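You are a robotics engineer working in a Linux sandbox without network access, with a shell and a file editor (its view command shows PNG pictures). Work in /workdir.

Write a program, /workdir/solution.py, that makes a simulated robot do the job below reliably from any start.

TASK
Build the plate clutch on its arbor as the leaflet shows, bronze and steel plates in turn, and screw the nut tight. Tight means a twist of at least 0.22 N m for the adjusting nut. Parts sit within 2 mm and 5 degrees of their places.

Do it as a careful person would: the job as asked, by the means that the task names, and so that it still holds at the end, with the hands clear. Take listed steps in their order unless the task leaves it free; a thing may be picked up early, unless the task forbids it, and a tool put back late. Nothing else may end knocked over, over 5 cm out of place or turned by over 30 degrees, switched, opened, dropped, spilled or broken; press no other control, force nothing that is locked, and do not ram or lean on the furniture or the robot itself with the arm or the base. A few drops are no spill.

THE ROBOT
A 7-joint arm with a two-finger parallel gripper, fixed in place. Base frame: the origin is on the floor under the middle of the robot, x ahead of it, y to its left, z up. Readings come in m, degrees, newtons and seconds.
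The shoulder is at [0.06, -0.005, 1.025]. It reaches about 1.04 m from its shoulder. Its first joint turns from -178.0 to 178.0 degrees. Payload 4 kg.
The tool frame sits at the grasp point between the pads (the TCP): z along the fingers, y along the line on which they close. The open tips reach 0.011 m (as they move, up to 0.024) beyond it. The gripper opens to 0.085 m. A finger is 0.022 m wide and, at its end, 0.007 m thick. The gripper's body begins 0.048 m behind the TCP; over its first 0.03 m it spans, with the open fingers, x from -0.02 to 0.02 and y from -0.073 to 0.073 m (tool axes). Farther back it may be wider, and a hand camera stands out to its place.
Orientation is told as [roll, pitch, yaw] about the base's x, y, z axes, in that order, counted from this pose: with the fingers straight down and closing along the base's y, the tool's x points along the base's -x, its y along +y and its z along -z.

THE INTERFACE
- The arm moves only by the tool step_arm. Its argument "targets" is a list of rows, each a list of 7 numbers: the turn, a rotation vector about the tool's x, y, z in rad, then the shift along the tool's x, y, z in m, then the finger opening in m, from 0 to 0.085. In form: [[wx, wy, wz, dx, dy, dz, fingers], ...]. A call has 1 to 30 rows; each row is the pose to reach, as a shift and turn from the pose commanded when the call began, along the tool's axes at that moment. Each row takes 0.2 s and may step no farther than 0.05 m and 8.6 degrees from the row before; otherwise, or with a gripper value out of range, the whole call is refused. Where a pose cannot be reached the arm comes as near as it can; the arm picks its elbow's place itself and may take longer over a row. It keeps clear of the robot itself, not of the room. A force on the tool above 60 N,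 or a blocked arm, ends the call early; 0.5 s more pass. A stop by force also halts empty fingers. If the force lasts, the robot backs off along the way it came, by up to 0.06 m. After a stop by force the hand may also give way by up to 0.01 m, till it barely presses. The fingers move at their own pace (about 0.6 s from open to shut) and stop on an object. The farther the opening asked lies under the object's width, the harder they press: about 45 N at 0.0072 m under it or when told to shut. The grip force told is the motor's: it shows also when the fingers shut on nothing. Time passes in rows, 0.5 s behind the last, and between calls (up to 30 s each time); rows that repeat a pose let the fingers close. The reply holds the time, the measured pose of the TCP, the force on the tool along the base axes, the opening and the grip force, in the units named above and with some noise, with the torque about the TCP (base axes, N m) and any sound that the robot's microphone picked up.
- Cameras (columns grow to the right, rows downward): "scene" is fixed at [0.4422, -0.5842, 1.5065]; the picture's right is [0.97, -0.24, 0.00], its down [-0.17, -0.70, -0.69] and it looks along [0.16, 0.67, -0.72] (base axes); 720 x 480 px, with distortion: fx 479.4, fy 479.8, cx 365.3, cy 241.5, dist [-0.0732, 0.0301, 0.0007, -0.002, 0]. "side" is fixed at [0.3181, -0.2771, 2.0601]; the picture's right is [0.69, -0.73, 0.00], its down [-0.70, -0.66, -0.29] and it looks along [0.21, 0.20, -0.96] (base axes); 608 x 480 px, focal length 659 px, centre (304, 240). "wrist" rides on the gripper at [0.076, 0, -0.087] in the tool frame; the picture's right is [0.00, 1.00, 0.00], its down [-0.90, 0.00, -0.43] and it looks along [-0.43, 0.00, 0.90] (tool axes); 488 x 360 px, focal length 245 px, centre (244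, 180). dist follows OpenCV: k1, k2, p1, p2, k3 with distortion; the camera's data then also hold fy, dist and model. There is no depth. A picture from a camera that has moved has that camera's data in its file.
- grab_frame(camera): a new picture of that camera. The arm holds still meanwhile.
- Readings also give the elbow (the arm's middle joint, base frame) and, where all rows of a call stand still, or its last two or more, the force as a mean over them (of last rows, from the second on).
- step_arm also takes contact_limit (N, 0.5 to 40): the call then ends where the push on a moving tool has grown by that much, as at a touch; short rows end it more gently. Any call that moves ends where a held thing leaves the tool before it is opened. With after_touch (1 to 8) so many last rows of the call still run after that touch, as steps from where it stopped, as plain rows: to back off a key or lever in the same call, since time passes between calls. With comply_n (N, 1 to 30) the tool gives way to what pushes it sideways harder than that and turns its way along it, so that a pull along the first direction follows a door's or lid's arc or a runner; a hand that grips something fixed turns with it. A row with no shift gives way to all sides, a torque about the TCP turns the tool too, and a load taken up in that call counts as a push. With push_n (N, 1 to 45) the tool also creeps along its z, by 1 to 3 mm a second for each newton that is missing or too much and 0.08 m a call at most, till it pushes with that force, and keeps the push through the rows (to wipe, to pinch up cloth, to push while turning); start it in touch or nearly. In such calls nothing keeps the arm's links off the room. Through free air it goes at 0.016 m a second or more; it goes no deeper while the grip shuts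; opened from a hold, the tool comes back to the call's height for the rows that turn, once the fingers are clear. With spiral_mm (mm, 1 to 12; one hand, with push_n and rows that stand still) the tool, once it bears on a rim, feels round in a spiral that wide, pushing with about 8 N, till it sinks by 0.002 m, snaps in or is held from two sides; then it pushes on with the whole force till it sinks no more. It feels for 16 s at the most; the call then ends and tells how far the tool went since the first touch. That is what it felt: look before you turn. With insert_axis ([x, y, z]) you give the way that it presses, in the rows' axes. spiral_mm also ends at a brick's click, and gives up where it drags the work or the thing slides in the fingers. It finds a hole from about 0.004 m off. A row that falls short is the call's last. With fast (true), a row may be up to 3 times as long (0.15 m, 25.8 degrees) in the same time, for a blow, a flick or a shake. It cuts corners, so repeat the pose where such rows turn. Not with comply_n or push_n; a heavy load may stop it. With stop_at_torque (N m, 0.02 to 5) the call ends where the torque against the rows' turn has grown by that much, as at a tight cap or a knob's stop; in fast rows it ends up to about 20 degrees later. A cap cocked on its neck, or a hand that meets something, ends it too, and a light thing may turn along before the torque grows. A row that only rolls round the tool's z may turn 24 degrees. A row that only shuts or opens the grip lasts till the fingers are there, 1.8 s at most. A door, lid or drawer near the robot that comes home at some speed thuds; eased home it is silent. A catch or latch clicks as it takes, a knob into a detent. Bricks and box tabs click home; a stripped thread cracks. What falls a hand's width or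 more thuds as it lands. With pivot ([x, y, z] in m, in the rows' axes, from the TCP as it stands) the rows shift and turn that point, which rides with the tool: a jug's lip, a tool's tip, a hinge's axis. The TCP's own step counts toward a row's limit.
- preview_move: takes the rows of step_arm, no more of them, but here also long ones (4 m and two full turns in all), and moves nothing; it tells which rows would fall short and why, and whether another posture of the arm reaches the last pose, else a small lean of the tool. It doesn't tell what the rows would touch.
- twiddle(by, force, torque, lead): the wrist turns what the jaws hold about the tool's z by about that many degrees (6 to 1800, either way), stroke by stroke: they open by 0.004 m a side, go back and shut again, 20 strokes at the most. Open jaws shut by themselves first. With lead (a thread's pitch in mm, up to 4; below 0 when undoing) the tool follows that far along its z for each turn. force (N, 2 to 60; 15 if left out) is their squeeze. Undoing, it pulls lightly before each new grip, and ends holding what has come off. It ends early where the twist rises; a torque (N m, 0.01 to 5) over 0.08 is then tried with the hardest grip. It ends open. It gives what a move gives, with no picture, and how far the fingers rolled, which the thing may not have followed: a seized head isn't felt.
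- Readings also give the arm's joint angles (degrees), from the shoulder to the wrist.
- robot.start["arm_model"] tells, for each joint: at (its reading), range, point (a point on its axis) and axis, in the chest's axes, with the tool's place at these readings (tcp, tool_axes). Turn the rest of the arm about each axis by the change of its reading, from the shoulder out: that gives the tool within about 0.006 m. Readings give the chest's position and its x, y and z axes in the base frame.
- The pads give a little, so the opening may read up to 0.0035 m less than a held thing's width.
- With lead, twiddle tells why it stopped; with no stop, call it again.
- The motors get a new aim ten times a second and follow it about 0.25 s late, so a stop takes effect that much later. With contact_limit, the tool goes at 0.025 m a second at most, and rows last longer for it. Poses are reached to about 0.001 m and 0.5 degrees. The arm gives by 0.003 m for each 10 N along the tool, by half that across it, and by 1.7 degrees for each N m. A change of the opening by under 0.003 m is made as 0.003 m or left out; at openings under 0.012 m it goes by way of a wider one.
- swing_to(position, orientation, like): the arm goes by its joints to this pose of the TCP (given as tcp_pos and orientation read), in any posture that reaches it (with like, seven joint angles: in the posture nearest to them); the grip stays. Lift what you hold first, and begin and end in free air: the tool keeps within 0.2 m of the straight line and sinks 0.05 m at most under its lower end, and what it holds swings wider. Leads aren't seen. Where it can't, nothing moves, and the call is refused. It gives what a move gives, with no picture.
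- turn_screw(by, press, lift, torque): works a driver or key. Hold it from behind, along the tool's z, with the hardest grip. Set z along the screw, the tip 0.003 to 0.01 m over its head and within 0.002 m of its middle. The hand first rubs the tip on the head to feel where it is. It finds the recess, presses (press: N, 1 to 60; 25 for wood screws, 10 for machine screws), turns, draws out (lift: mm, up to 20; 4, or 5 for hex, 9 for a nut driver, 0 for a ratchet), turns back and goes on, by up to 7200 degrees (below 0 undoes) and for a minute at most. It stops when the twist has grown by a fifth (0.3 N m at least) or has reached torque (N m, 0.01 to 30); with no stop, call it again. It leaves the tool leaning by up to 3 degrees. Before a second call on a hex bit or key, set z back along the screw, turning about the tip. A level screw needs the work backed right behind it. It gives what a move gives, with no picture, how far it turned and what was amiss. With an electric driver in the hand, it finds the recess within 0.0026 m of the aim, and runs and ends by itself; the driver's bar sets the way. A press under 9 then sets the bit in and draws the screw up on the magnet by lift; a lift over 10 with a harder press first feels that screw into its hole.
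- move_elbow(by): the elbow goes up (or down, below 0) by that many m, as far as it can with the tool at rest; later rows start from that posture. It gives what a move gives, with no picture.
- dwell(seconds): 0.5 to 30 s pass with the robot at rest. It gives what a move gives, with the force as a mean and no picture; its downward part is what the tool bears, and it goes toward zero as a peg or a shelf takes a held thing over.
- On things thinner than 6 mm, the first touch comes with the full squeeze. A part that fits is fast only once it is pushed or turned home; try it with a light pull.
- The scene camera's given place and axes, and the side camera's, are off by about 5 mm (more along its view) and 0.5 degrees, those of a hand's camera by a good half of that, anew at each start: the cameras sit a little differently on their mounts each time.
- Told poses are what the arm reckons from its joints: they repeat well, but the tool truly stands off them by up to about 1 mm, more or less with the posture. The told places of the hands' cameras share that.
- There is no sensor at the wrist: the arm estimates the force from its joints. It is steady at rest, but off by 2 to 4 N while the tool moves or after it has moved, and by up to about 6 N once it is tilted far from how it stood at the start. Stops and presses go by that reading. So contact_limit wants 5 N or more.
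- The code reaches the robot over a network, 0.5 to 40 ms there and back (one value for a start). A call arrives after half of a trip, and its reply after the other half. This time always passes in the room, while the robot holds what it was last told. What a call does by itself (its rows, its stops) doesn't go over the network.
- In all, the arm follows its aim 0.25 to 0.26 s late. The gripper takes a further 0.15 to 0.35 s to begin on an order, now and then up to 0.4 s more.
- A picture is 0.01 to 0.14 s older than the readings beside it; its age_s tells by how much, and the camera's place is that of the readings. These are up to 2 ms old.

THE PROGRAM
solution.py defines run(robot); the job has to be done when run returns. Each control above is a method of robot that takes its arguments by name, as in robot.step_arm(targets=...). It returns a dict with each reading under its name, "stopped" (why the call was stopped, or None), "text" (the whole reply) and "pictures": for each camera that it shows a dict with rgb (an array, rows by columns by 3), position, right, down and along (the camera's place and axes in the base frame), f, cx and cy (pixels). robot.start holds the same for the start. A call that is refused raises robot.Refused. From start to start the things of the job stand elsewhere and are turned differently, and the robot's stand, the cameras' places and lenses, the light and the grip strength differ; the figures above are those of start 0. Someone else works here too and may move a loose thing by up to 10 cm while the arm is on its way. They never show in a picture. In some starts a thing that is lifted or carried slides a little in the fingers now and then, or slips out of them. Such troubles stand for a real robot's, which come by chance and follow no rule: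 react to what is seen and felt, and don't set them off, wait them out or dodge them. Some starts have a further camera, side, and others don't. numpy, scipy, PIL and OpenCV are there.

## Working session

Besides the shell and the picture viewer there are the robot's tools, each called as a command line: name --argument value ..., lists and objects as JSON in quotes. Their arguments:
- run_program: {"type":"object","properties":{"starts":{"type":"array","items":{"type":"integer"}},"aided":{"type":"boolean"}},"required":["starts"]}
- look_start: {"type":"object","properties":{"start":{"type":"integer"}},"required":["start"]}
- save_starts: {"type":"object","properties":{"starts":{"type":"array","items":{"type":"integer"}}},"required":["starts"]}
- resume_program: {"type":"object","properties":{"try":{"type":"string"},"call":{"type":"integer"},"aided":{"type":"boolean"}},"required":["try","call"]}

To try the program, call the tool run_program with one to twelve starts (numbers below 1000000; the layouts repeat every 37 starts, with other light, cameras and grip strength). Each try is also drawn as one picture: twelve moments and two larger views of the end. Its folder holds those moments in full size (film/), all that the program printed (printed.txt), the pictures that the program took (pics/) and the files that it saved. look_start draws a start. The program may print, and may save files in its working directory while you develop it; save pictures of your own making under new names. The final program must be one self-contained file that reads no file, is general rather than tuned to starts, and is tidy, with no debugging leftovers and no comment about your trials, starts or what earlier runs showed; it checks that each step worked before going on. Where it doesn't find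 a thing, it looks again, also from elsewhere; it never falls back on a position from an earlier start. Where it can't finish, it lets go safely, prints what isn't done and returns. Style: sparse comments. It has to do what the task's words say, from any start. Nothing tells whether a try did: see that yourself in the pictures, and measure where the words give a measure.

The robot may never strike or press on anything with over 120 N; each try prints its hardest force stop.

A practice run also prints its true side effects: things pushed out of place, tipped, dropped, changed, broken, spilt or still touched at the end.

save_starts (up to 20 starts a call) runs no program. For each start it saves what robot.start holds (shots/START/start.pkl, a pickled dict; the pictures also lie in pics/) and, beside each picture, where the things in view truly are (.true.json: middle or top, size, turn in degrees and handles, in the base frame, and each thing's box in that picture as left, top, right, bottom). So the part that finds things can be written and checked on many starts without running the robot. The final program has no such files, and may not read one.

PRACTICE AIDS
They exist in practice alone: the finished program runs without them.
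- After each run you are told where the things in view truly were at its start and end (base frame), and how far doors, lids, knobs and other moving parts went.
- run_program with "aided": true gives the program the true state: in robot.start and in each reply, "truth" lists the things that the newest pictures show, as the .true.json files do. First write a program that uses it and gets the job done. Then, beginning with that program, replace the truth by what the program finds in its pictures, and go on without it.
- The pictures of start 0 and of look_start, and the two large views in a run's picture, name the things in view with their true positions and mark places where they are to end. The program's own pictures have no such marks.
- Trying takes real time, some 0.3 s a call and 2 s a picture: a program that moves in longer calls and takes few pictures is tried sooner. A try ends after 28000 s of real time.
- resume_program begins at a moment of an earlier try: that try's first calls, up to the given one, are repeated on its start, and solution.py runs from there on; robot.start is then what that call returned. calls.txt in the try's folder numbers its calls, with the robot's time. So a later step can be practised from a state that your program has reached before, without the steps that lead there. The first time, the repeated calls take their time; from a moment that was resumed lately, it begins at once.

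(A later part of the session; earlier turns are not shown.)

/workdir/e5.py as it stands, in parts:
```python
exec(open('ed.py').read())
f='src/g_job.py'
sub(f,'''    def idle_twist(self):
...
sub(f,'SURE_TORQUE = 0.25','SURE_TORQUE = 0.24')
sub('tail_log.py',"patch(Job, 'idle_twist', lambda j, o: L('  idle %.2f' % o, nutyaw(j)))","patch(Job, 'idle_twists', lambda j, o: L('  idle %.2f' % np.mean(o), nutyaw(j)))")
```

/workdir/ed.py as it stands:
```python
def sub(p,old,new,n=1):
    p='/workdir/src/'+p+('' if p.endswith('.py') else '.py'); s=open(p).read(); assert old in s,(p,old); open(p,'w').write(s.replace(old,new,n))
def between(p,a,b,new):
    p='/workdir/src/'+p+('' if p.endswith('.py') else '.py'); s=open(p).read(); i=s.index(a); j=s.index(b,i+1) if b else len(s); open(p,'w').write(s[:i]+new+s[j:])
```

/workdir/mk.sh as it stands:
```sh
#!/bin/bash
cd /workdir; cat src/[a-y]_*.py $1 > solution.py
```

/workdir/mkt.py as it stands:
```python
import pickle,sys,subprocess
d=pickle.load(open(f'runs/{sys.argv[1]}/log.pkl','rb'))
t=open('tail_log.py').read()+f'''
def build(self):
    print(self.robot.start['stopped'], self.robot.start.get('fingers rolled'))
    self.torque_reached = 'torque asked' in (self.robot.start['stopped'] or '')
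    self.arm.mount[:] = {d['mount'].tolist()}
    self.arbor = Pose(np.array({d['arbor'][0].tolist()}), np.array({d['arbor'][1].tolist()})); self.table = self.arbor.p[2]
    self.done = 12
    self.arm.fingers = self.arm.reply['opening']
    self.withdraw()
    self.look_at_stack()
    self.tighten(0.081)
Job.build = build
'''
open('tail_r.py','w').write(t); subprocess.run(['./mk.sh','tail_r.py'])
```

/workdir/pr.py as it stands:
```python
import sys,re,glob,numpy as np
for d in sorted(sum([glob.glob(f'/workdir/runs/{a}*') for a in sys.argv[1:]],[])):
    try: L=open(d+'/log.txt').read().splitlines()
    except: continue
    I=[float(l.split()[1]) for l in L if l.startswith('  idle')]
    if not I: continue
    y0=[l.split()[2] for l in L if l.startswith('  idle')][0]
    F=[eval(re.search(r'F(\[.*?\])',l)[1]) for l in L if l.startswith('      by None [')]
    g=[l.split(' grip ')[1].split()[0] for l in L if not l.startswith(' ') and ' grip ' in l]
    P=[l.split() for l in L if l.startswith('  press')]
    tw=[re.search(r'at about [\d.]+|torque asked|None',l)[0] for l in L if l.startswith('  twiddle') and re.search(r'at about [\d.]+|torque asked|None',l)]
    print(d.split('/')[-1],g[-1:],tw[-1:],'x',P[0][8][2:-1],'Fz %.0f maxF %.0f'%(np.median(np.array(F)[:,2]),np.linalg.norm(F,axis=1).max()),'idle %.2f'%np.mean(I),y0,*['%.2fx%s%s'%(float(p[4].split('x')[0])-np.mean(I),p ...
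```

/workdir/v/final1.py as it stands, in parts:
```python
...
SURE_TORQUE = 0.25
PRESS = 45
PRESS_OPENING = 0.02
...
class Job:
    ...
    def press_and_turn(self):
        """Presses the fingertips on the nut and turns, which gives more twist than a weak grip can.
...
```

```bash
cd /workdir; python3 pr.py 066; grep "by " runs/066_start1000/log.txt | head -30 | cut -c1-130
```

```text
066_start1000 [] ['at about 0.33'] x 726.6 Fz 35 maxF 38 idle -0.01 [36.0] 0.28x5[30.0] 0.24x4[30.0] 0.21x4[30.0] 0.24x4[29.0] 0.20x3[29.0] 0.21x5[29.0] 0.20x4[29.0] 0.19x4[29.0] 0.14x2[28.0] 0.25x4[28.0] 0.19x4[28.0] 0.18x4[28.0] 0.18x4[28.0] 0.20x4[28.0] ['in row 1: the held thing left th ', 'in row 1: the held thing left th '] []
    stop: stopped in row 3: the force on the tool changed by as much as was aske t643 p[724.8, 60.9, 859.8] h20 l0 F[-2.1, -0.8, -
      by None [-1.5, -0.4, -23.1] -0.09 t644 p[725.6, 60.8, 859.7] h20 l1 F[-10.1, -1.8, 27.6] o20.8
      by None [-5.5, -1.2, -30.4] -0.12 t646 p[725.3, 60.7, 859.7] h20 l1 F[-6.5, -1.1, 35.9] o21.2
      by None [-6.9, -1.7, -30.2] -0.11 t646 p[725.1, 60.8, 859.8] h20 l2 F[-2.9, 0.0, 34.1] o21.2
      by None [-6.8, -1.6, -30.2] -0.09 t647 p[725.2, 60.9, 859.8] h20 l1 F[-4.1, -0.3, 33.8] o20.8
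      by None [-7.1, -1.5, -30.1] -0.1 t648 p[725.2, 60.9, 859.8] h20 l1 F[-4.1, -0.2, 34.0] o20.8
      by None [-6.1, -1.2, -30.4] 0.24 t648 p[725.3, 60.6, 859.8] h17 l1 F[-4.1, -0.8, 35.0] o20.8
      by None [-5.6, -0.8, -30.5] 0.28 t649 p[725.5, 60.4, 859.8] h13 l1 F[-5.2, -0.9, 35.5] o21.2
      by None [-5.7, -0.1, -30.5] 0.22 t650 p[726.1, 60.0, 859.7] h9 l1 F[-6.3, -2.3, 36.6] o21.2
      by None [-6.7, 1.3, -30.3] 0.34 t651 p[727.0, 59.3, 859.5] h4 l1 F[-5.0, -2.1, 36.3] o21.2
      by None [-7.8, 1.9, -30.2] 0.28 t651 p[727.4, 59.7, 859.7] h0 l2 F[-1.8, -2.7, 34.9] o21.2
      by None [-9.2, 2.7, -29.7] 0.23 t652 p[728.1, 59.5, 859.7] h-4 l2 F[0.2, -2.8, 33.3] o21.6
    stop: stopped in row 3: the force on the tool changed by as much as was aske t661 p[725.7, 60.3, 859.8] h20 l0 F[-1.4, 0.0, 1.
      by None [-0.6, 0.4, -21.4] 0.02 t663 p[725.8, 59.9, 859.7] h20 l0 F[-9.9, -2.3, 27.1] o20.4
      by None [-4.7, -1.1, -29.8] 0.05 t664 p[725.2, 60.3, 859.7] h20 l1 F[-5.1, -0.3, 35.9] o21.2
      by None [-6.2, -1.6, -30.4] -0.01 t665 p[725.0, 60.7, 859.8] h20 l1 F[-3.6, -0.2, 36.8] o21.2
      by None [-6.8, -1.5, -30.2] -0.06 t666 p[724.9, 60.7, 859.8] h20 l2 F[-1.7, 0.1, 35.0] o21.2
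      by None [-6.5, -1.2, -30.3] -0.03 t666 p[724.9, 60.7, 859.8] h20 l2 F[-1.8, 0.1, 35.0] o21.2
      by None [-5.9, -0.8, -30.6] 0.19 t667 p[725.3, 60.4, 859.9] h16 l2 F[-4.1, 0.1, 35.5] o21.6
      by None [-6.3, 0.4, -30.2] 0.13 t668 p[726.3, 59.5, 859.6] h13 l1 F[-4.2, -1.4, 34.9] o21.6
      by None [-7.5, 1.7, -30.5] 0.3 t668 p[727.3, 59.2, 859.8] h8 l1 F[-1.7, -2.4, 35.2] o21.6
      by None [-8.9, 2.8, -29.7] 0.25 t669 p[727.9, 59.2, 859.8] h4 l2 F[1.4, -3.8, 34.0] o21.2
      by None [-10.5, 4.0, -29.2] 0.23 t670 p[728.4, 58.9, 859.9] h0 l2 F[5.3, -4.9, 32.4] o21.6
    stop: stopped in row 3: the force on the tool changed by as much as was aske t678 p[725.8, 60.3, 860.0] h20 l0 F[-1.5, -1.3, 1
      by None [-0.9, -0.1, -21.5] -0.06 t680 p[725.8, 60.0, 859.9] h20 l1 F[-8.6, -2.0, 28.0] o20.4
      by None [-4.7, -1.4, -29.5] 0.1 t681 p[725.3, 60.6, 859.7] h20 l1 F[-3.4, -1.0, 35.4] o21.2
      by None [-5.8, -1.5, -30.4] 0.1 t682 p[725.3, 60.7, 859.7] h20 l1 F[-3.3, -1.8, 36.3] o21.6
      by None [-6.5, -1.7, -30.2] 0.05 t683 p[725.2, 60.6, 859.7] h20 l2 F[-2.4, -0.8, 36.1] o21.6
      by None [-6.8, -1.7, -30.2] 0.12 t684 p[725.1, 60.7, 859.7] h20 l2 F[-0.5, -1.1, 35.7] o21.6
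      by None [-6.2, -1.2, -30.5] 0.15 t684 p[725.4, 60.3, 859.8] h16 l2 F[-2.0, -1.9, 35.4] o21.6
```

```bash
cd /workdir; sed -i "s#f='src/g_job.py'#f='g_job'#; s#sub('tail_log.py'#sub('../tail_log.py'#" e5.py; python3 e5.py && python3 mkt.py 059_start1000 && grep -c MOST_LEAD solution.py
```

```text
2
```

resume_program --try "058_start1000" --call 402 --aided true

```text
start 1000: the program ran to its end; ended at 711 s after 103 calls; force stops 0; side effects: none; picture: runs/067_start1000/film.png
truly, at the start (base frame, m): clutch washer middle [0.588, 0.33, 0.761], turned -90.0 degrees; clutch drum middle [0.612, 0.059, 0.762], turned -83.0 degrees; clutch hub middle [0.58, 0.394, 0.756], turned -139.0 degrees; bronze clutch plate middle [0.68, 0.35, 0.761], turned -90.0 degrees; steel clutch plate middle [0.68, -0.14, 0.761], turned -73.0 degrees; bronze clutch plate middle [0.68, 0.258, 0.761], turned -68.0 degrees; steel clutch plate middle [0.68, -0.225, 0.761], turned -39.0 degrees; bronze clutch plate middle [0.772, 0.35, 0.761], turned -46.0 degrees; steel clutch plate middle [0.77, -0.14, 0.761], turned -5.0 degrees; bronze clutch plate middle [0.772, 0.258, 0.761], turned -24.0 degrees; pressure plate middle [0.578, 0.175, 0.745], turned -139.0 degrees; thrust collar middle [0.77, -0.225, 0.761], turned -90.0 degrees; adjusting nut middle [0.744, -0.062, 0.747], turned 138.0 degrees
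truly, at the end (base frame, m): clutch drum middle [0.725, 0.06, 0.788], turned -91.0 degrees; bronze clutch plate middle [0.725, 0.059, 0.788], turned -91.0 degrees; bronze clutch plate middle [0.725, 0.06, 0.78], turned -91.0 degrees; bronze clutch plate middle [0.725, 0.06, 0.804], turned -91.0 degrees; bronze clutch plate middle [0.725, 0.06, 0.796], turned -1.0 degrees; pressure plate middle [0.726, 0.06, 0.811], turned -151.0 degrees; thrust collar middle [0.725, 0.06, 0.818], turned -90.0 degrees; adjusting nut middle [0.725, 0.06, 0.828], turned 15.0 degrees; clutch leaflet middle [1.021, 0.126, 0.873], turned -78.0 degrees
it turns too hard, or the strokes slip, at about 0.33 N m 800.0
The clutch is built and its nut is tight.
```

```bash
cd /workdir; python3 pr.py 067; grep "by " runs/067_start1000/log.txt | head -30 | cut -c1-130; python3 mkt.py 051_start75
```

```text
067_start1000 [] ['at about 0.33'] x 724.1 Fz 38 maxF 41 idle -0.04 [36.0] 0.36x7[19.0] 0.27x7[17.0] 0.35x7[15.0] [] []
    stop: stopped in row 3: the force on the tool changed by as much as was aske t639 p[725.9, 60.9, 859.7] h20 l0 F[-1.7, 0.1, 0.
      by None [-0.0, 0.0, -22.3] -0.02 t641 p[725.9, 60.5, 859.6] h20 l1 F[-9.3, -0.5, 26.6] o20.8
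      by None [-3.8, -0.9, -31.4] 0.05 t642 p[725.8, 60.7, 859.5] h20 l1 F[-9.0, -0.2, 38.1] o21.2
      by None [-7.2, -2.0, -34.2] 0.0 t643 p[725.7, 61.3, 859.5] h20 l1 F[-2.0, 0.7, 38.6] o21.2
      by None [-6.7, -2.0, -34.3] -0.01 t644 p[725.6, 61.4, 859.5] h20 l1 F[-2.2, 1.0, 38.5] o21.2
      by None [-7.0, -1.0, -34.4] -0.07 t644 p[726.2, 60.6, 859.5] h20 l0 F[-3.5, 0.7, 39.9] o21.2
      by None [-7.5, -0.9, -34.2] 0.26 t645 p[726.2, 60.6, 859.5] h16 l0 F[-2.4, -1.1, 39.1] o21.2
      by None [-7.7, -1.1, -34.1] 0.39 t646 p[726.1, 60.9, 859.5] h12 l0 F[-3.1, -1.6, 38.7] o21.2
      by None [-8.0, -1.5, -34.1] 0.36 t647 p[726.2, 61.2, 859.5] h9 l0 F[-1.3, -0.1, 38.0] o21.2
      by None [-8.4, -0.8, -34.0] 0.3 t647 p[726.4, 60.1, 859.5] h5 l0 F[-0.7, 1.3, 37.9] o21.2
      by None [-8.5, -0.7, -33.8] 0.33 t648 p[726.1, 60.6, 859.4] h1 l0 F[1.8, 0.3, 37.3] o21.2
      by None [-8.5, -0.1, -33.9] 0.29 t649 p[726.1, 60.2, 859.4] h-4 l0 F[1.4, -0.4, 39.1] o21.2
      by None [-8.8, -0.1, -33.9] 0.27 t650 p[726.2, 60.6, 859.4] h-7 l0 F[2.0, -2.3, 38.1] o21.6
      by None [-9.2, 0.7, -33.7] 0.32 t650 p[726.4, 59.9, 859.3] h-11 l0 F[1.3, -1.5, 39.0] o21.6
    stop: stopped in row 3: the force on the tool changed by as much as was aske t667 p[725.4, 60.5, 859.7] h20 l0 F[-1.0, -0.1, 0
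      by None [0.0, 0.4, -22.3] 0.01 t669 p[725.4, 60.2, 859.5] h20 l0 F[-10.5, -2.3, 28.1] o20.8
      by None [-4.3, -0.9, -30.9] 0.05 t670 p[725.1, 60.6, 859.6] h20 l1 F[-7.5, -1.0, 36.5] o21.2
      by None [-7.4, -1.3, -34.1] -0.02 t671 p[725.2, 60.7, 859.5] h20 l1 F[-1.7, 0.2, 39.2] o21.2
      by None [-7.0, -1.1, -34.3] 0.06 t671 p[725.1, 60.9, 859.5] h20 l1 F[-3.4, 0.0, 40.2] o21.2
      by None [-7.5, -1.0, -34.3] 0.09 t672 p[725.0, 61.1, 859.7] h20 l0 F[-0.5, -0.1, 38.4] o21.6
      by None [-7.6, -0.4, -34.1] 0.26 t673 p[725.9, 60.2, 859.5] h16 l0 F[-3.5, 0.1, 38.3] o21.6
      by None [-7.9, -0.1, -34.1] 0.23 t674 p[726.2, 60.3, 859.4] h12 l0 F[-0.2, 0.1, 37.1] o21.6
      by None [-8.3, 0.4, -34.1] 0.19 t675 p[726.4, 60.2, 859.4] h8 l0 F[-0.5, -0.7, 37.5] o21.2
      by None [-8.9, 1.3, -33.7] 0.35 t676 p[726.7, 59.7, 859.2] h4 l0 F[0.4, -2.3, 37.7] o21.6
      by None [-9.6, 2.2, -33.5] 0.3 t676 p[726.9, 59.6, 859.1] h0 l0 F[1.1, -4.2, 37.5] o22.1
      by None [-10.4, 3.8, -33.2] 0.22 t677 p[727.1, 58.8, 859.0] h-4 l0 F[3.6, -4.7, 36.5] o22.1
      by None [-11.0, 5.2, -32.9] 0.2 t678 p[727.1, 58.7, 859.0] h-8 l0 F[3.6, -7.1, 37.1] o22.1
      by None [-11.5, 6.7, -32.3] 0.09 t679 p[727.1, 58.4, 858.9] h-12 l0 F[4.4, -7.4, 36.4] o22.5
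    stop: stopped in row 3: the force on the tool changed by as much as was aske t696 p[725.3, 60.7, 859.8] h20 l0 F[-1.5, -1.3, 1
      by None [-0.4, -0.4, -22.3] -0.03 t697 p[725.3, 60.5, 859.7] h20 l0 F[-9.0, -2.2, 27.8] o19.5
```

resume_program --try "051_start75" --call 798 --aided true

```text
start 75: the program ran to its end; ended at 1208 s after 103 calls; force stops 0; side effects: none; picture: runs/068_start75/film.png
truly, at the start (base frame, m): clutch washer middle [0.588, 0.33, 0.761], turned -90.0 degrees; clutch drum middle [0.612, 0.059, 0.762], turned -83.0 degrees; clutch hub middle [0.579, 0.395, 0.756], turned -139.0 degrees; bronze clutch plate middle [0.68, 0.35, 0.761], turned -90.0 degrees; steel clutch plate middle [0.68, -0.14, 0.761], turned -73.0 degrees; bronze clutch plate middle [0.68, 0.258, 0.761], turned -68.0 degrees; steel clutch plate middle [0.68, -0.225, 0.761], turned -39.0 degrees; bronze clutch plate middle [0.772, 0.35, 0.761], turned -46.0 degrees; steel clutch plate middle [0.77, -0.14, 0.761], turned -5.0 degrees; bronze clutch plate middle [0.772, 0.258, 0.761], turned -24.0 degrees; pressure plate middle [0.578, 0.175, 0.745], turned -139.0 degrees; thrust collar middle [0.77, -0.225, 0.761], turned -90.0 degrees; adjusting nut middle [0.744, -0.062, 0.747], turned 138.0 degrees
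truly, at the end (base frame, m): clutch washer middle [0.725, 0.06, 0.764], turned -90.0 degrees; clutch drum middle [0.725, 0.06, 0.788], turned -90.0 degrees; clutch hub middle [0.725, 0.06, 0.794], turned -150.0 degrees; bronze clutch plate middle [0.725, 0.06, 0.788], turned -90.0 degrees; steel clutch plate middle [0.725, 0.06, 0.784], turned -90.0 degrees; bronze clutch plate middle [0.725, 0.06, 0.78], turned 0.0 degrees; steel clutch plate middle [0.725, 0.06, 0.792], turned -28.0 degrees; bronze clutch plate middle [0.725, 0.06, 0.804], turned -90.0 degrees; steel clutch plate middle [0.725, 0.059, 0.8], turned 89.0 degrees; bronze clutch plate middle [0.725, 0.06, 0.796], turned 0.0 degrees; pressure plate middle [0.725, 0.06, 0.811], turned -150.0 degrees; thrust collar middle [0.724, 0.06, 0.818], turned -18.0 degrees; adjusting nut middle [0.725, 0.06, 0.828], turned -75.0 degrees; clutch leaflet middle [1.021, 0.127, 0.873], turned -78.0 degrees
it turns too hard, or the strokes slip, at about 0.35 N m 768.0
The clutch is built and its nut is tight.
```

```bash
cd /workdir; python3 pr.py 068; python3 mkt.py 054_start93
```

```text
068_start75 [] ['at about 0.35'] x 724.4 Fz 38 maxF 43 idle 0.03 [-50.0] 0.40x7[-71.0] 0.30x7[-73.0] 0.37x7[-75.0] [] []
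```

resume_program --try "054_start93" --call 430 --aided true

```text
start 93: the program ran to its end; ended at 731 s after 97 calls; force stops 0; side effects: none; picture: runs/069_start93/film.png
truly, at the start (base frame, m): clutch washer middle [0.438, 0.18, 0.761], turned -90.0 degrees; clutch drum middle [0.67, -0.106, 0.762], turned 32.0 degrees; clutch hub middle [0.384, -0.233, 0.756], turned -98.0 degrees; bronze clutch plate middle [0.53, 0.2, 0.761], turned -90.0 degrees; steel clutch plate middle [0.53, -0.29, 0.761], turned -73.0 degrees; bronze clutch plate middle [0.53, 0.108, 0.761], turned -68.0 degrees; steel clutch plate middle [0.53, -0.375, 0.761], turned -39.0 degrees; bronze clutch plate middle [0.622, 0.2, 0.761], turned -46.0 degrees; steel clutch plate middle [0.62, -0.29, 0.761], turned -5.0 degrees; bronze clutch plate middle [0.622, 0.108, 0.761], turned -24.0 degrees; pressure plate middle [0.418, -0.453, 0.745], turned 95.0 degrees; thrust collar middle [0.62, -0.375, 0.761], turned -90.0 degrees; adjusting nut middle [0.548, -0.172, 0.747], turned -87.0 degrees
truly, at the end (base frame, m): clutch washer middle [0.575, -0.09, 0.764], turned -89.0 degrees; clutch drum middle [0.575, -0.09, 0.788], turned 0.0 degrees; clutch hub middle [0.575, -0.09, 0.794], turned -31.0 degrees; bronze clutch plate middle [0.575, -0.091, 0.788], turned -90.0 degrees; steel clutch plate middle [0.575, -0.09, 0.784], turned -90.0 degrees; bronze clutch plate middle [0.575, -0.091, 0.78], turned -90.0 degrees; steel clutch plate middle [0.575, -0.09, 0.792], turned -30.0 degrees; bronze clutch plate middle [0.575, -0.09, 0.803], turned -90.0 degrees; steel clutch plate middle [0.575, -0.09, 0.8], turned 30.0 degrees; bronze clutch plate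 middle [0.575, -0.09, 0.796], turned 0.0 degrees; pressure plate middle [0.575, -0.09, 0.811], turned 29.0 degrees; thrust collar middle [0.575, -0.091, 0.818], turned -61.0 degrees; adjusting nut middle [0.575, -0.09, 0.828], turned 94.0 degrees; clutch leaflet middle [0.851, -0.158, 0.873], turned -98.0 degrees
it turns too hard, or the strokes slip, at about 0.29 N m 710.0
The clutch is built and its nut is tight.
```

```bash
cd /workdir; python3 pr.py 069
```

```text
069_start93 [] ['at about 0.29'] x 574.7 Fz 45 maxF 50 idle 0.05 [146.0] 0.30x7[114.0] 0.43x7[94.0] 0.52x5[94.0] ['in row 1: the held thing left th '] []
```

```bash
cd /workdir; cat >> tail_r.py <<'E'
PRESS = 53
def tighten(self, seat):
    for _ in range(7):
        self.idle_twists(); self.press_and_turn()
Job.tighten = tighten
E
./mk.sh tail_r.py
```

```text
(no output)
```

resume_program --try "054_start93" --call 430 --aided true

```text
start 93: the program ran to its end; ended at 852 s after 227 calls; force stops 0; side effects: none; picture: runs/070_start93/film.png
truly, at the start (base frame, m): clutch washer middle [0.438, 0.18, 0.761], turned -90.0 degrees; clutch drum middle [0.67, -0.106, 0.762], turned 32.0 degrees; clutch hub middle [0.384, -0.233, 0.756], turned -98.0 degrees; bronze clutch plate middle [0.53, 0.2, 0.761], turned -90.0 degrees; steel clutch plate middle [0.53, -0.29, 0.761], turned -73.0 degrees; bronze clutch plate middle [0.53, 0.108, 0.761], turned -68.0 degrees; steel clutch plate middle [0.53, -0.375, 0.761], turned -39.0 degrees; bronze clutch plate middle [0.622, 0.2, 0.761], turned -46.0 degrees; steel clutch plate middle [0.62, -0.29, 0.761], turned -5.0 degrees; bronze clutch plate middle [0.622, 0.108, 0.761], turned -24.0 degrees; pressure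 plate middle [0.418, -0.453, 0.745], turned 95.0 degrees; thrust collar middle [0.62, -0.375, 0.761], turned -90.0 degrees; adjusting nut middle [0.548, -0.172, 0.747], turned -87.0 degrees
truly, at the end (base frame, m): clutch drum middle [0.575, -0.09, 0.788], turned 0.0 degrees; bronze clutch plate middle [0.575, -0.091, 0.788], turned -90.0 degrees; bronze clutch plate middle [0.575, -0.091, 0.78], turned -90.0 degrees; bronze clutch plate middle [0.575, -0.09, 0.803], turned -90.0 degrees; bronze clutch plate middle [0.575, -0.09, 0.796], turned 0.0 degrees; pressure plate middle [0.575, -0.09, 0.811], turned 28.0 degrees; thrust collar middle [0.575, -0.091, 0.818], turned -61.0 degrees; adjusting nut middle [0.575, -0.09, 0.828], turned 80.0 degrees; clutch leaflet middle [0.851, -0.158, 0.873], turned -98.0 degrees
it turns too hard, or the strokes slip, at about 0.29 N m 710.0
The clutch is built and its nut is tight.
```

```bash
cd /workdir; python3 pr.py 070; grep -i "text:" runs/070*/log.txt | sort | uniq -c | head
```

```text
070_start93 [] ['at about 0.29'] x 573.4 Fz 51 maxF 56 idle 0.04 [146.0] 0.33x7[114.0] 0.42x7[88.0] 0.41x7[82.0] 0.47x7[81.0] 0.34x7[80.0] 0.40x6[80.0] 0.25x7[80.0] [] []
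```

```bash
cd /workdir; sed -i 's/^PRESS = 45/PRESS = 40/' src/g_job.py; ./mk.sh; cp solution.py v/final2.py; diff v/final1.py solution.py; python3 -m pyflakes solution.py 2>/dev/null; python3 -c "import solution"; md5sum solution.py
```

```text
988,989c988,989
< SURE_TORQUE = 0.25
< PRESS = 45
---
> SURE_TORQUE = 0.24
> PRESS = 40
990a991
> MOST_LEAD = 0.035  # of the aim over the hand; much more counts as a blocked arm
1393c1394
<     def idle_twist(self):
---
>     def idle_twists(self):
1396,1397c1397,1398
<         arm.reach(Pose(self.arbor.raised(0.135).p, hand_axes(70)), PRESS_OPENING)
<         for _ in range(12):
---
>         arm.reach(Pose(self.arbor.raised(0.135).p, hand_axes(20 + 8 * STROKE_STEP)), PRESS_OPENING)
>         for _ in range(8):
1400c1401
<         return np.mean(twists)
---
>         return twists
1403c1404
<         """Shifts the aim of the pressing hand, but not so far from the hand that the arm counts as blocked."""
---
>         """Shifts the aim of the pressing hand and keeps its fingertips flat."""
1406,1407c1407,1409
<         lead *= min(1.0, 0.031 / np.linalg.norm(lead))
<         return arm.move(Pose(arm.tool.p + lead, arm.goal.R @ turn("z", angle)), step=4 * MM)
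---
>         lead *= min(1.0, MOST_LEAD / np.linalg.norm(lead))
>         upright = spin(0.7 * np.cross(arm.tool.R[:, 2], -UP))
>         return arm.move(Pose(arm.tool.p + lead, upright @ arm.goal.R @ turn("z", angle)), step=4 * MM)
1437,1438c1439
<         arm, twists = self.arm, []
<         idle = self.idle_twist()
---
>         idle, twists = [], []
1439a1441
>             idle += self.idle_twists()
1443c1445
<             twist = np.mean(twists[-enough:]) - idle if len(twists) >= enough else None
---
>             twist = np.mean(twists[-enough:]) - np.mean(idle) if len(twists) >= enough else None
f00eac10304a8b6309c95d4f0496f477  solution.py
```

run_program --starts '[1012,1013,1014,1015,1016,1017,1018,1019,1020,1021,1022,1037]'

```text
start 1012: the program ran to its end; ended at 830 s after 571 calls; force stops 0; side effects: none; picture: runs/071_start1012/film.png
truly, at the start (base frame, m): clutch washer middle [0.538, 0.33, 0.761], turned -90.0 degrees; clutch drum middle [0.503, 0.007, 0.762], turned 150.0 degrees; clutch hub middle [0.633, -0.08, 0.756], turned -98.0 degrees; bronze clutch plate middle [0.63, 0.35, 0.761], turned -90.0 degrees; steel clutch plate middle [0.63, -0.14, 0.761], turned -73.0 degrees; bronze clutch plate middle [0.63, 0.258, 0.761], turned -68.0 degrees; steel clutch plate middle [0.63, -0.225, 0.761], turned -39.0 degrees; bronze clutch plate middle [0.722, 0.35, 0.761], turned -46.0 degrees; steel clutch plate middle [0.72, -0.14, 0.761], turned -5.0 degrees; bronze clutch plate middle [0.722, 0.258, 0.761], turned -24.0 degrees; pressure plate middle [0.78, 0.025, 0.745], turned -48.0 degrees; thrust collar middle [0.72, -0.225, 0.761], turned -90.0 degrees; adjusting nut middle [0.56, -0.094, 0.747], turned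 54.0 degrees
truly, at the end (base frame, m): clutch washer middle [0.675, 0.06, 0.764], turned -90.0 degrees; clutch drum middle [0.675, 0.06, 0.788], turned -180.0 degrees; clutch hub middle [0.675, 0.06, 0.794], turned -150.0 degrees; bronze clutch plate middle [0.675, 0.061, 0.788], turned -90.0 degrees; steel clutch plate middle [0.675, 0.06, 0.784], turned -90.0 degrees; bronze clutch plate middle [0.675, 0.061, 0.78], turned -90.0 degrees; steel clutch plate middle [0.675, 0.06, 0.792], turned -30.0 degrees; bronze clutch plate middle [0.675, 0.06, 0.803], turned -90.0 degrees; steel clutch plate middle [0.675, 0.06, 0.8], turned -30.0 degrees; bronze clutch plate middle [0.675, 0.06, 0.796], turned -1.0 degrees; pressure plate middle [0.675, 0.059, 0.811], turned -32.0 degrees; thrust collar middle [0.675, 0.059, 0.818], turned -91.0 degrees; adjusting nut middle [0.675, 0.06, 0.828], turned -85.0 degrees; clutch leaflet middle [0.946, 0.085, 0.873], turned -84.0 degrees
drum: it is no longer where it was seen
hub: it slipped out of the fingers
pressure plate: it slipped out of the fingers
The clutch is built and its nut is tight.

start 1013: the program ran to its end; ended at 736 s after 528 calls; force stops 0; side effects: none; picture: runs/071_start1013/film.png
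truly, at the start (base frame, m): clutch washer middle [0.538, 0.18, 0.761], turned -90.0 degrees; clutch drum middle [0.548, -0.099, 0.762], turned 74.0 degrees; clutch hub middle [0.492, -0.008, 0.756], turned 47.0 degrees; bronze clutch plate middle [0.63, 0.2, 0.761], turned -90.0 degrees; steel clutch plate middle [0.63, -0.29, 0.761], turned -73.0 degrees; bronze clutch plate middle [0.63, 0.108, 0.761], turned -68.0 degrees; steel clutch plate middle [0.63, -0.375, 0.761], turned -39.0 degrees; bronze clutch plate middle [0.722, 0.2, 0.761], turned -46.0 degrees; steel clutch plate middle [0.72, -0.29, 0.761], turned -5.0 degrees; bronze clutch plate middle [0.722, 0.108, 0.761], turned -24.0 degrees; pressure plate middle [0.545, -0.211, 0.745], turned -152.0 degrees; thrust collar middle [0.72, -0.375, 0.761], turned -90.0 degrees; adjusting nut middle [0.558, -0.333, 0.747], turned -68.0 degrees
truly, at the end (base frame, m): clutch washer middle [0.675, -0.09, 0.764], turned -85.0 degrees; clutch drum middle [0.675, -0.09, 0.788], turned 90.0 degrees; clutch hub middle [0.675, -0.09, 0.794], turned 29.0 degrees; bronze clutch plate middle [0.675, -0.089, 0.788], turned -90.0 degrees; steel clutch plate middle [0.675, -0.09, 0.784], turned -91.0 degrees; bronze clutch plate middle [0.676, -0.09, 0.78], turned -90.0 degrees; steel clutch plate middle [0.675, -0.09, 0.792], turned -30.0 degrees; bronze clutch plate middle [0.675, -0.09, 0.803], turned -90.0 degrees; steel clutch plate middle [0.675, -0.09, 0.8], turned 28.0 degrees; bronze clutch plate middle [0.675, -0.091, 0.796], turned 0.0 degrees; pressure plate middle [0.675, -0.09, 0.811], turned -151.0 degrees; thrust collar middle [0.676, -0.09, 0.818], turned -90.0 degrees; adjusting nut middle [0.675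, -0.09, 0.828], turned 160.0 degrees; clutch leaflet middle [0.947, -0.135, 0.873], turned -85.0 degrees
washer: it slipped out of the fingers
The clutch is built and its nut is tight.

start 1014: the program ran to its end; ended at 753 s after 533 calls; force stops 0; side effects: none; picture: runs/071_start1014/film.png
truly, at the start (base frame, m): clutch washer middle [0.388, 0.48, 0.761], turned -90.0 degrees; clutch drum middle [0.385, 0.317, 0.762], turned 14.0 degrees; clutch hub middle [0.635, 0.2, 0.756], turned 160.0 degrees; bronze clutch plate middle [0.48, 0.5, 0.761], turned -90.0 degrees; steel clutch plate middle [0.48, 0.01, 0.761], turned -73.0 degrees; bronze clutch plate middle [0.48, 0.408, 0.761], turned -68.0 degrees; steel clutch plate middle [0.48, -0.075, 0.761], turned -39.0 degrees; bronze clutch plate middle [0.572, 0.5, 0.761], turned -46.0 degrees; steel clutch plate middle [0.57, 0.01, 0.761], turned -5.0 degrees; bronze clutch plate middle [0.572, 0.408, 0.761], turned -24.0 degrees; pressure plate middle [0.426, -0.193, 0.745], turned 133.0 degrees; thrust collar middle [0.57, -0.075, 0.761], turned -90.0 degrees; adjusting nut middle [0.702, -0.123, 0.747], turned 101.0 degrees
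truly, at the end (base frame, m): clutch washer middle [0.525, 0.21, 0.764], turned -90.0 degrees; clutch drum middle [0.525, 0.21, 0.788], turned 0.0 degrees; clutch hub middle [0.525, 0.21, 0.794], turned 149.0 degrees; bronze clutch plate middle [0.525, 0.211, 0.788], turned -90.0 degrees; steel clutch plate middle [0.525, 0.21, 0.784], turned -90.0 degrees; bronze clutch plate middle [0.524, 0.21, 0.78], turned -90.0 degrees; steel clutch plate middle [0.525, 0.21, 0.792], turned -30.0 degrees; bronze clutch plate middle [0.525, 0.211, 0.804], turned -90.0 degrees; steel clutch plate middle [0.525, 0.21, 0.8], turned -30.0 degrees; bronze clutch plate middle [0.525, 0.211, 0.796], turned 0.0 degrees; pressure plate middle [0.525, 0.21, 0.811], turned -32.0 degrees; thrust collar middle [0.525, 0.21, 0.818], turned -90.0 degrees; adjusting nut middle [0.525, 0.21, 0.828], turned -53.0 degrees; clutch leaflet middle [0.802, 0.187, 0.873], turned -79.0 degrees
The clutch is built and its nut is tight.

start 1015: the program ran to its end; ended at 145 s after 80 calls; force stops 0; side effects: none; picture: runs/071_start1015/film.png
truly, at the start (base frame, m): clutch washer middle [0.488, 0.33, 0.761], turned -90.0 degrees; clutch drum middle [0.518, -0.057, 0.762], turned -72.0 degrees; clutch hub middle [0.495, 0.046, 0.756], turned -115.0 degrees; bronze clutch plate middle [0.58, 0.35, 0.761], turned -90.0 degrees; steel clutch plate middle [0.58, -0.14, 0.761], turned -73.0 degrees; bronze clutch plate middle [0.58, 0.258, 0.761], turned -68.0 degrees; steel clutch plate middle [0.58, -0.225, 0.761], turned -39.0 degrees; bronze clutch plate middle [0.672, 0.35, 0.761], turned -46.0 degrees; steel clutch plate middle [0.67, -0.14, 0.761], turned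 -5.0 degrees; bronze clutch plate middle [0.672, 0.258, 0.761], turned -24.0 degrees; pressure plate middle [0.768, -0.221, 0.745], turned 176.0 degrees; thrust collar middle [0.67, -0.225, 0.761], turned -90.0 degrees; adjusting nut middle [0.604, -0.276, 0.747], turned 40.0 degrees
truly, at the end (base frame, m): clutch washer middle [0.488, 0.33, 0.761], turned -90.0 degrees; clutch drum middle [0.518, -0.057, 0.762], turned -72.0 degrees; clutch hub middle [0.495, 0.046, 0.756], turned -115.0 degrees; bronze clutch plate middle [0.58, 0.35, 0.761], turned -90.0 degrees; steel clutch plate middle [0.58, -0.14, 0.761], turned -73.0 degrees; bronze clutch plate middle [0.58, 0.258, 0.761], turned -68.0 degrees; steel clutch plate middle [0.58, -0.225, 0.761], turned -39.0 degrees; bronze clutch plate middle [0.672, 0.35, 0.761], turned -46.0 degrees; steel clutch plate middle [0.67, -0.14, 0.761], turned -5.0 degrees; bronze clutch plate middle [0.672, 0.258, 0.761], turned -24.0 degrees; pressure plate middle [0.768, -0.221, 0.745], turned 176.0 degrees; thrust collar middle [0.67, -0.225, 0.761], turned -90.0 degrees; adjusting nut middle [0.604, -0.276, 0.747], turned 40.0 degrees
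Stopped: the washer was not found. Not done: washer, drum, hub, bronze plate, steel plate, bronze plate, steel plate, bronze plate, steel plate, bronze plate, pressure plate, thrust collar, adjusting nut.

start 1016: the program ran to its end; ended at 731 s after 499 calls; force stops 0; side effects: none; picture: runs/071_start1016/film.png
truly, at the start (base frame, m): clutch washer middle [0.538, 0.18, 0.761], turned -90.0 degrees; clutch drum middle [0.563, -0.05, 0.762], turned 17.0 degrees; clutch hub middle [0.55, -0.275, 0.756], turned 156.0 degrees; bronze clutch plate middle [0.63, 0.2, 0.761], turned -90.0 degrees; steel clutch plate middle [0.63, -0.29, 0.761], turned -73.0 degrees; bronze clutch plate middle [0.63, 0.108, 0.761], turned -68.0 degrees; steel clutch plate middle [0.63, -0.375, 0.761], turned -39.0 degrees; bronze clutch plate middle [0.722, 0.2, 0.761], turned -46.0 degrees; steel clutch plate middle [0.72, -0.29, 0.761], turned -5.0 degrees; bronze clutch plate middle [0.722, 0.108, 0.761], turned -24.0 degrees; pressure plate middle [0.79, -0.459, 0.745], turned 172.0 degrees; thrust collar middle [0.72, -0.375, 0.761], turned -90.0 degrees; adjusting nut middle [0.69, -0.001, 0.747], turned 29.0 degrees
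truly, at the end (base frame, m): clutch washer middle [0.675, -0.09, 0.764], turned -91.0 degrees; clutch drum middle [0.675, -0.09, 0.788], turned 0.0 degrees; clutch hub middle [0.675, -0.09, 0.794], turned 149.0 degrees; bronze clutch plate middle [0.675, -0.09, 0.788], turned -91.0 degrees; steel clutch plate middle [0.675, -0.09, 0.784], turned -92.0 degrees; bronze clutch plate middle [0.675, -0.09, 0.78], turned -90.0 degrees; steel clutch plate middle [0.675, -0.09, 0.792], turned -32.0 degrees; bronze clutch plate middle [0.675, -0.09, 0.803], turned -91.0 degrees; steel clutch plate middle [0.675, -0.09, 0.8], turned 28.0 degrees; bronze clutch plate middle [0.675, -0.091, 0.796], turned -1.0 degrees; pressure plate middle [0.675, -0.09, 0.811], turned -91.0 degrees; thrust collar middle [0.675, -0.089, 0.818], turned -60.0 degrees; adjusting nut middle [0.675, -0.09, 0.828], turned -146.0 degrees; clutch leaflet middle [0.977, -0.149, 0.873], turned -88.0 degrees
The clutch is built and its nut is tight.

start 1017: the program ran to its end; ended at 771 s after 558 calls; force stops 0; side effects: none; picture: runs/071_start1017/film.png
truly, at the start (base frame, m): clutch washer middle [0.438, 0.43, 0.761], turned -90.0 degrees; clutch drum middle [0.587, 0.242, 0.762], turned 4.0 degrees; clutch hub middle [0.447, 0.156, 0.756], turned 119.0 degrees; bronze clutch plate middle [0.53, 0.45, 0.761], turned -90.0 degrees; steel clutch plate middle [0.53, -0.04, 0.761], turned -73.0 degrees; bronze clutch plate middle [0.53, 0.358, 0.761], turned -68.0 degrees; steel clutch plate middle [0.53, -0.125, 0.761], turned -39.0 degrees; bronze clutch plate middle [0.622, 0.45, 0.761], turned -46.0 degrees; steel clutch plate middle [0.62, -0.04, 0.761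], turned -5.0 degrees; bronze clutch plate middle [0.622, 0.358, 0.761], turned -24.0 degrees; pressure plate middle [0.619, 0.084, 0.745], turned -28.0 degrees; thrust collar middle [0.62, -0.125, 0.761], turned -90.0 degrees; adjusting nut middle [0.682, -0.203, 0.747], turned -172.0 degrees; clutch leaflet middle [0.851, 0.222, 0.873], turned -96.0 degrees
truly, at the end (base frame, m): clutch washer middle [0.575, 0.16, 0.764], turned -90.0 degrees; clutch drum middle [0.575, 0.16, 0.788], turned -90.0 degrees; clutch hub middle [0.575, 0.16, 0.794], turned 90.0 degrees; bronze clutch plate middle [0.576, 0.16, 0.788], turned -90.0 degrees; steel clutch plate middle [0.575, 0.16, 0.784], turned -90.0 degrees; bronze clutch plate middle [0.576, 0.16, 0.78], turned -90.0 degrees; steel clutch plate middle [0.575, 0.16, 0.792], turned -30.0 degrees; bronze clutch plate middle [0.575, 0.161, 0.804], turned -91.0 degrees; steel clutch plate middle [0.575, 0.16, 0.8], turned -30.0 degrees; bronze clutch plate middle [0.575, 0.16, 0.796], turned -1.0 degrees; pressure plate middle [0.575, 0.16, 0.811], turned 29.0 degrees; thrust collar middle [0.575, 0.159, 0.818], turned -91.0 degrees; adjusting nut middle [0.575, 0.16, 0.828], turned -26.0 degrees; clutch leaflet middle [0.851, 0.222, 0.873], turned -96.0 degrees
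The clutch is built and its nut is tight.

start 1018: the program ran to its end; ended at 756 s after 511 calls; force stops 0; side effects: none; picture: runs/071_start1018/film.png
truly, at the start (base frame, m): clutch washer middle [0.438, 0.18, 0.761], turned -90.0 degrees; clutch drum middle [0.67, -0.106, 0.762], turned 32.0 degrees; clutch hub middle [0.384, -0.233, 0.756], turned -98.0 degrees; bronze clutch plate middle [0.53, 0.2, 0.761], turned -90.0 degrees; steel clutch plate middle [0.53, -0.29, 0.761], turned -73.0 degrees; bronze clutch plate middle [0.53, 0.108, 0.761], turned -68.0 degrees; steel clutch plate middle [0.53, -0.375, 0.761], turned -39.0 degrees; bronze clutch plate middle [0.622, 0.2, 0.761], turned -46.0 degrees; steel clutch plate middle [0.62, -0.29, 0.761], turned -5.0 degrees; bronze clutch plate middle [0.622, 0.108, 0.761], turned -24.0 degrees; pressure plate middle [0.418, -0.453, 0.745], turned 95.0 degrees; thrust collar middle [0.62, -0.375, 0.761], turned -90.0 degrees; adjusting nut middle [0.548, -0.172, 0.747], turned -87.0 degrees; gear spacer middle [0.495, -0.6, 0.748], turned -90.0 degrees; flanged bush middle [0.575, -0.57, 0.751], turned -90.0 degrees
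truly, at the end (base frame, m): clutch washer middle [0.575, -0.09, 0.764], turned -90.0 degrees; clutch drum middle [0.575, -0.09, 0.788], turned 0.0 degrees; clutch hub middle [0.575, -0.09, 0.794], turned -89.0 degrees; bronze clutch plate middle [0.575, -0.091, 0.788], turned -90.0 degrees; steel clutch plate middle [0.575, -0.09, 0.784], turned -90.0 degrees; bronze clutch plate middle [0.576, -0.09, 0.78], turned -90.0 degrees; steel clutch plate middle [0.575, -0.09, 0.792], turned -30.0 degrees; bronze clutch plate middle [0.575, -0.089, 0.803], turned -90.0 degrees; steel clutch plate middle [0.575, -0.09, 0.8], turned -30.0 degrees; bronze clutch plate middle [0.575, -0.09, 0.796], turned 0.0 degrees; pressure plate middle [0.575, -0.09, 0.811], turned -150.0 degrees; thrust collar middle [0.574, -0.09, 0.818], turned -61.0 degrees; adjusting nut middle [0.575, -0.09, 0.828], turned 91.0 degrees; clutch leaflet middle [0.851, -0.158, 0.873], turned -98.0 degrees
pressure plate: the fingers missed it
The clutch is built and its nut is tight.

start 1019: the program ran to its end; ended at 772 s after 585 calls; force stops 0; side effects: none; picture: runs/071_start1019/film.png
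truly, at the start (base frame, m): clutch washer middle [0.538, 0.18, 0.761], turned -90.0 degrees; clutch drum middle [0.732, -0.008, 0.762], turned -9.0 degrees; clutch hub middle [0.535, 0.018, 0.756], turned -25.0 degrees; bronze clutch plate middle [0.63, 0.2, 0.761], turned -90.0 degrees; steel clutch plate middle [0.63, -0.29, 0.761], turned -73.0 degrees; bronze clutch plate middle [0.63, 0.108, 0.761], turned -68.0 degrees; steel clutch plate middle [0.63, -0.375, 0.761], turned -39.0 degrees; bronze clutch plate middle [0.722, 0.2, 0.761], turned -46.0 degrees; steel clutch plate middle [0.72, -0.29, 0.761], turned -5.0 degrees; bronze clutch plate middle [0.722, 0.108, 0.761], turned -24.0 degrees; pressure plate middle [0.557, -0.114, 0.745], turned -108.0 degrees; thrust collar middle [0.72, -0.375, 0.761], turned -90.0 degrees; adjusting nut middle [0.619, -0.204, 0.747], turned 146.0 degrees
truly, at the end (base frame, m): clutch washer middle [0.675, -0.09, 0.764], turned -91.0 degrees; clutch drum middle [0.675, -0.09, 0.788], turned -1.0 degrees; clutch hub middle [0.675, -0.09, 0.794], turned -30.0 degrees; bronze clutch plate middle [0.675, -0.09, 0.788], turned -90.0 degrees; steel clutch plate middle [0.675, -0.09, 0.784], turned -90.0 degrees; bronze clutch plate middle [0.675, -0.09, 0.78], turned -91.0 degrees; steel clutch plate middle [0.675, -0.09, 0.792], turned -30.0 degrees; bronze clutch plate middle [0.675, -0.09, 0.804], turned -90.0 degrees; steel clutch plate middle [0.675, -0.09, 0.8], turned 29.0 degrees; bronze clutch plate middle [0.676, -0.09, 0.796], turned -1.0 degrees; pressure plate middle [0.676, -0.09, 0.811], turned -150.0 degrees; thrust collar middle [0.675, -0.09, 0.818], turned -90.0 degrees; adjusting nut middle [0.675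, -0.09, 0.828], turned 20.0 degrees; clutch leaflet middle [0.955, -0.094, 0.873], turned -89.0 degrees
The clutch is built and its nut is tight.

start 1020: the program ran to its end; ended at 658 s after 466 calls; force stops 0; side effects: none; picture: runs/071_start1020/film.png
truly, at the start (base frame, m): clutch washer middle [0.488, 0.18, 0.761], turned -90.0 degrees; clutch drum middle [0.454, 0.02, 0.762], turned 151.0 degrees; clutch hub middle [0.519, -0.153, 0.756], turned -80.0 degrees; bronze clutch plate middle [0.58, 0.2, 0.761], turned -90.0 degrees; steel clutch plate middle [0.58, -0.29, 0.761], turned -73.0 degrees; bronze clutch plate middle [0.58, 0.108, 0.761], turned -68.0 degrees; steel clutch plate middle [0.58, -0.375, 0.761], turned -39.0 degrees; bronze clutch plate middle [0.672, 0.2, 0.761], turned -46.0 degrees; steel clutch plate middle [0.67, -0.29, 0.761], turned -5.0 degrees; bronze clutch plate middle [0.672, 0.108, 0.761], turned -24.0 degrees; pressure plate middle [0.634, -0.459, 0.745], turned -113.0 degrees; thrust collar middle [0.67, -0.375, 0.761], turned -90.0 degrees; adjusting nut middle [0.449, -0.185, 0.747], turned 102.0 degrees
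truly, at the end (base frame, m): clutch washer middle [0.625, -0.09, 0.764], turned -90.0 degrees; clutch drum middle [0.625, -0.09, 0.788], turned 180.0 degrees; clutch hub middle [0.625, -0.09, 0.794], turned -90.0 degrees; bronze clutch plate middle [0.625, -0.09, 0.788], turned -90.0 degrees; steel clutch plate middle [0.625, -0.09, 0.784], turned -90.0 degrees; bronze clutch plate middle [0.625, -0.09, 0.78], turned -90.0 degrees; steel clutch plate middle [0.625, -0.09, 0.792], turned -31.0 degrees; bronze clutch plate middle [0.626, -0.09, 0.804], turned -90.0 degrees; steel clutch plate middle [0.625, -0.091, 0.8], turned 29.0 degrees; bronze clutch plate middle [0.625, -0.09, 0.796], turned 0.0 degrees; pressure plate middle [0.625, -0.09, 0.811], turned -29.0 degrees; thrust collar middle [0.625, -0.09, 0.818], turned -91.0 degrees; adjusting nut middle [0.625, -0.09, 0.828], turned -20.0 degrees; clutch leaflet middle [0.87, -0.107, 0.873], turned -94.0 degrees
The clutch is built and its nut is tight.

start 1021: the program ran to its end; ended at 786 s after 549 calls; force stops 0; side effects: none; picture: runs/071_start1021/film.png
truly, at the start (base frame, m): clutch washer middle [0.488, 0.28, 0.761], turned -90.0 degrees; clutch drum middle [0.463, 0.193, 0.762], turned -38.0 degrees; clutch hub middle [0.651, -0.065, 0.756], turned -10.0 degrees; bronze clutch plate middle [0.58, 0.3, 0.761], turned -90.0 degrees; steel clutch plate middle [0.58, -0.19, 0.761], turned -73.0 degrees; bronze clutch plate middle [0.58, 0.208, 0.761], turned -68.0 degrees; steel clutch plate middle [0.58, -0.275, 0.761], turned -39.0 degrees; bronze clutch plate middle [0.672, 0.3, 0.761], turned -46.0 degrees; steel clutch plate middle [0.67, -0.19, 0.761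], turned -5.0 degrees; bronze clutch plate middle [0.672, 0.208, 0.761], turned -24.0 degrees; pressure plate middle [0.735, -0.238, 0.745], turned 173.0 degrees; thrust collar middle [0.67, -0.275, 0.761], turned -90.0 degrees; adjusting nut middle [0.542, -0.117, 0.747], turned -169.0 degrees
truly, at the end (base frame, m): clutch washer middle [0.625, 0.01, 0.764], turned -91.0 degrees; clutch drum middle [0.625, 0.01, 0.788], turned 0.0 degrees; clutch hub middle [0.625, 0.01, 0.794], turned 30.0 degrees; bronze clutch plate middle [0.625, 0.01, 0.788], turned -90.0 degrees; steel clutch plate middle [0.625, 0.01, 0.784], turned -90.0 degrees; bronze clutch plate middle [0.625, 0.01, 0.78], turned -90.0 degrees; steel clutch plate middle [0.625, 0.01, 0.792], turned -30.0 degrees; bronze clutch plate middle [0.624, 0.01, 0.804], turned -90.0 degrees; steel clutch plate middle [0.625, 0.01, 0.8], turned -31.0 degrees; bronze clutch plate middle [0.625, 0.01, 0.796], turned -91.0 degrees; pressure plate middle [0.625, 0.01, 0.811], turned 149.0 degrees; thrust collar middle [0.625, 0.01, 0.818], turned -91.0 degrees; adjusting nut middle [0.625, 0.01, 0.828], turned 52.0 degrees; clutch leaflet middle [0.88, 0.076, 0.873], turned -82.0 degrees
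washer: it is no longer where it was seen
adjusting nut: it slipped out of the fingers
adjusting nut: it slipped out of the fingers
The clutch is built and its nut is tight.

start 1022: the program ran to its end; ended at 701 s after 497 calls; force stops 0; side effects: none; picture: runs/071_start1022/film.png
truly, at the start (base frame, m): clutch washer middle [0.438, 0.18, 0.761], turned -90.0 degrees; clutch drum middle [0.409, -0.019, 0.762], turned 97.0 degrees; clutch hub middle [0.618, -0.001, 0.756], turned -97.0 degrees; bronze clutch plate middle [0.53, 0.2, 0.761], turned -90.0 degrees; steel clutch plate middle [0.53, -0.29, 0.761], turned -73.0 degrees; bronze clutch plate middle [0.53, 0.108, 0.761], turned -68.0 degrees; steel clutch plate middle [0.53, -0.375, 0.761], turned -39.0 degrees; bronze clutch plate middle [0.622, 0.2, 0.761], turned -46.0 degrees; steel clutch plate middle [0.62, -0.29, 0.761], turned -5.0 degrees; bronze clutch plate middle [0.622, 0.108, 0.761], turned -24.0 degrees; pressure plate middle [0.497, 0.055, 0.745], turned -106.0 degrees; thrust collar middle [0.62, -0.375, 0.761], turned -90.0 degrees; adjusting nut middle [0.518, -0.189, 0.747], turned 76.0 degrees
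truly, at the end (base frame, m): clutch washer middle [0.575, -0.09, 0.764], turned -90.0 degrees; clutch drum middle [0.575, -0.09, 0.788], turned 89.0 degrees; clutch hub middle [0.575, -0.09, 0.794], turned -91.0 degrees; bronze clutch plate middle [0.576, -0.09, 0.788], turned -91.0 degrees; steel clutch plate middle [0.575, -0.09, 0.784], turned -91.0 degrees; bronze clutch plate middle [0.575, -0.09, 0.78], turned -91.0 degrees; steel clutch plate middle [0.575, -0.09, 0.792], turned -31.0 degrees; bronze clutch plate middle [0.575, -0.09, 0.804], turned -91.0 degrees; steel clutch plate middle [0.575, -0.09, 0.8], turned -31.0 degrees; bronze clutch plate middle [0.575, -0.09, 0.796], turned -1.0 degrees; pressure plate middle [0.575, -0.09, 0.811], turned -150.0 degrees; thrust collar middle [0.575, -0.091, 0.818], turned -91.0 degrees; adjusting nut middle [0.575, -0.09, 0.828], turned -47.0 degrees; clutch leaflet middle [0.849, -0.149, 0.873], turned -84.0 degrees
The clutch is built and its nut is tight.

start 1037: the program ran to its end; ended at 649 s after 445 calls; force stops 0; side effects: none; picture: runs/071_start1037/film.png
truly, at the start (base frame, m): clutch washer middle [0.588, 0.33, 0.761], turned -90.0 degrees; clutch drum middle [0.612, 0.059, 0.762], turned -83.0 degrees; clutch hub middle [0.579, 0.395, 0.756], turned -139.0 degrees; bronze clutch plate middle [0.68, 0.35, 0.761], turned -90.0 degrees; steel clutch plate middle [0.68, -0.14, 0.761], turned -73.0 degrees; bronze clutch plate middle [0.68, 0.258, 0.761], turned -68.0 degrees; steel clutch plate middle [0.68, -0.225, 0.761], turned -39.0 degrees; bronze clutch plate middle [0.772, 0.35, 0.761], turned -46.0 degrees; steel clutch plate middle [0.77, -0.14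, 0.761], turned -5.0 degrees; bronze clutch plate middle [0.772, 0.258, 0.761], turned -24.0 degrees; pressure plate middle [0.578, 0.175, 0.745], turned -139.0 degrees; thrust collar middle [0.77, -0.225, 0.761], turned -90.0 degrees; adjusting nut middle [0.744, -0.062, 0.747], turned 138.0 degrees
truly, at the end (base frame, m): clutch washer middle [0.725, 0.06, 0.764], turned -91.0 degrees; clutch drum middle [0.725, 0.06, 0.788], turned -90.0 degrees; clutch hub middle [0.725, 0.06, 0.794], turned -151.0 degrees; bronze clutch plate middle [0.726, 0.06, 0.788], turned -90.0 degrees; steel clutch plate middle [0.725, 0.06, 0.784], turned -91.0 degrees; bronze clutch plate middle [0.726, 0.06, 0.78], turned -90.0 degrees; steel clutch plate middle [0.725, 0.06, 0.792], turned -30.0 degrees; bronze clutch plate middle [0.725, 0.06, 0.804], turned -91.0 degrees; steel clutch plate middle [0.725, 0.06, 0.8], turned -31.0 degrees; bronze clutch plate middle [0.725, 0.06, 0.796], turned 0.0 degrees; pressure plate middle [0.726, 0.06, 0.811], turned -151.0 degrees; thrust collar middle [0.725, 0.06, 0.818], turned -90.0 degrees; adjusting nut middle [0.725, 0.06, 0.828], turned 14.0 degrees; clutch leaflet middle [1.021, 0.127, 0.873], turned -78.0 degrees
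The clutch is built and its nut is tight.
```

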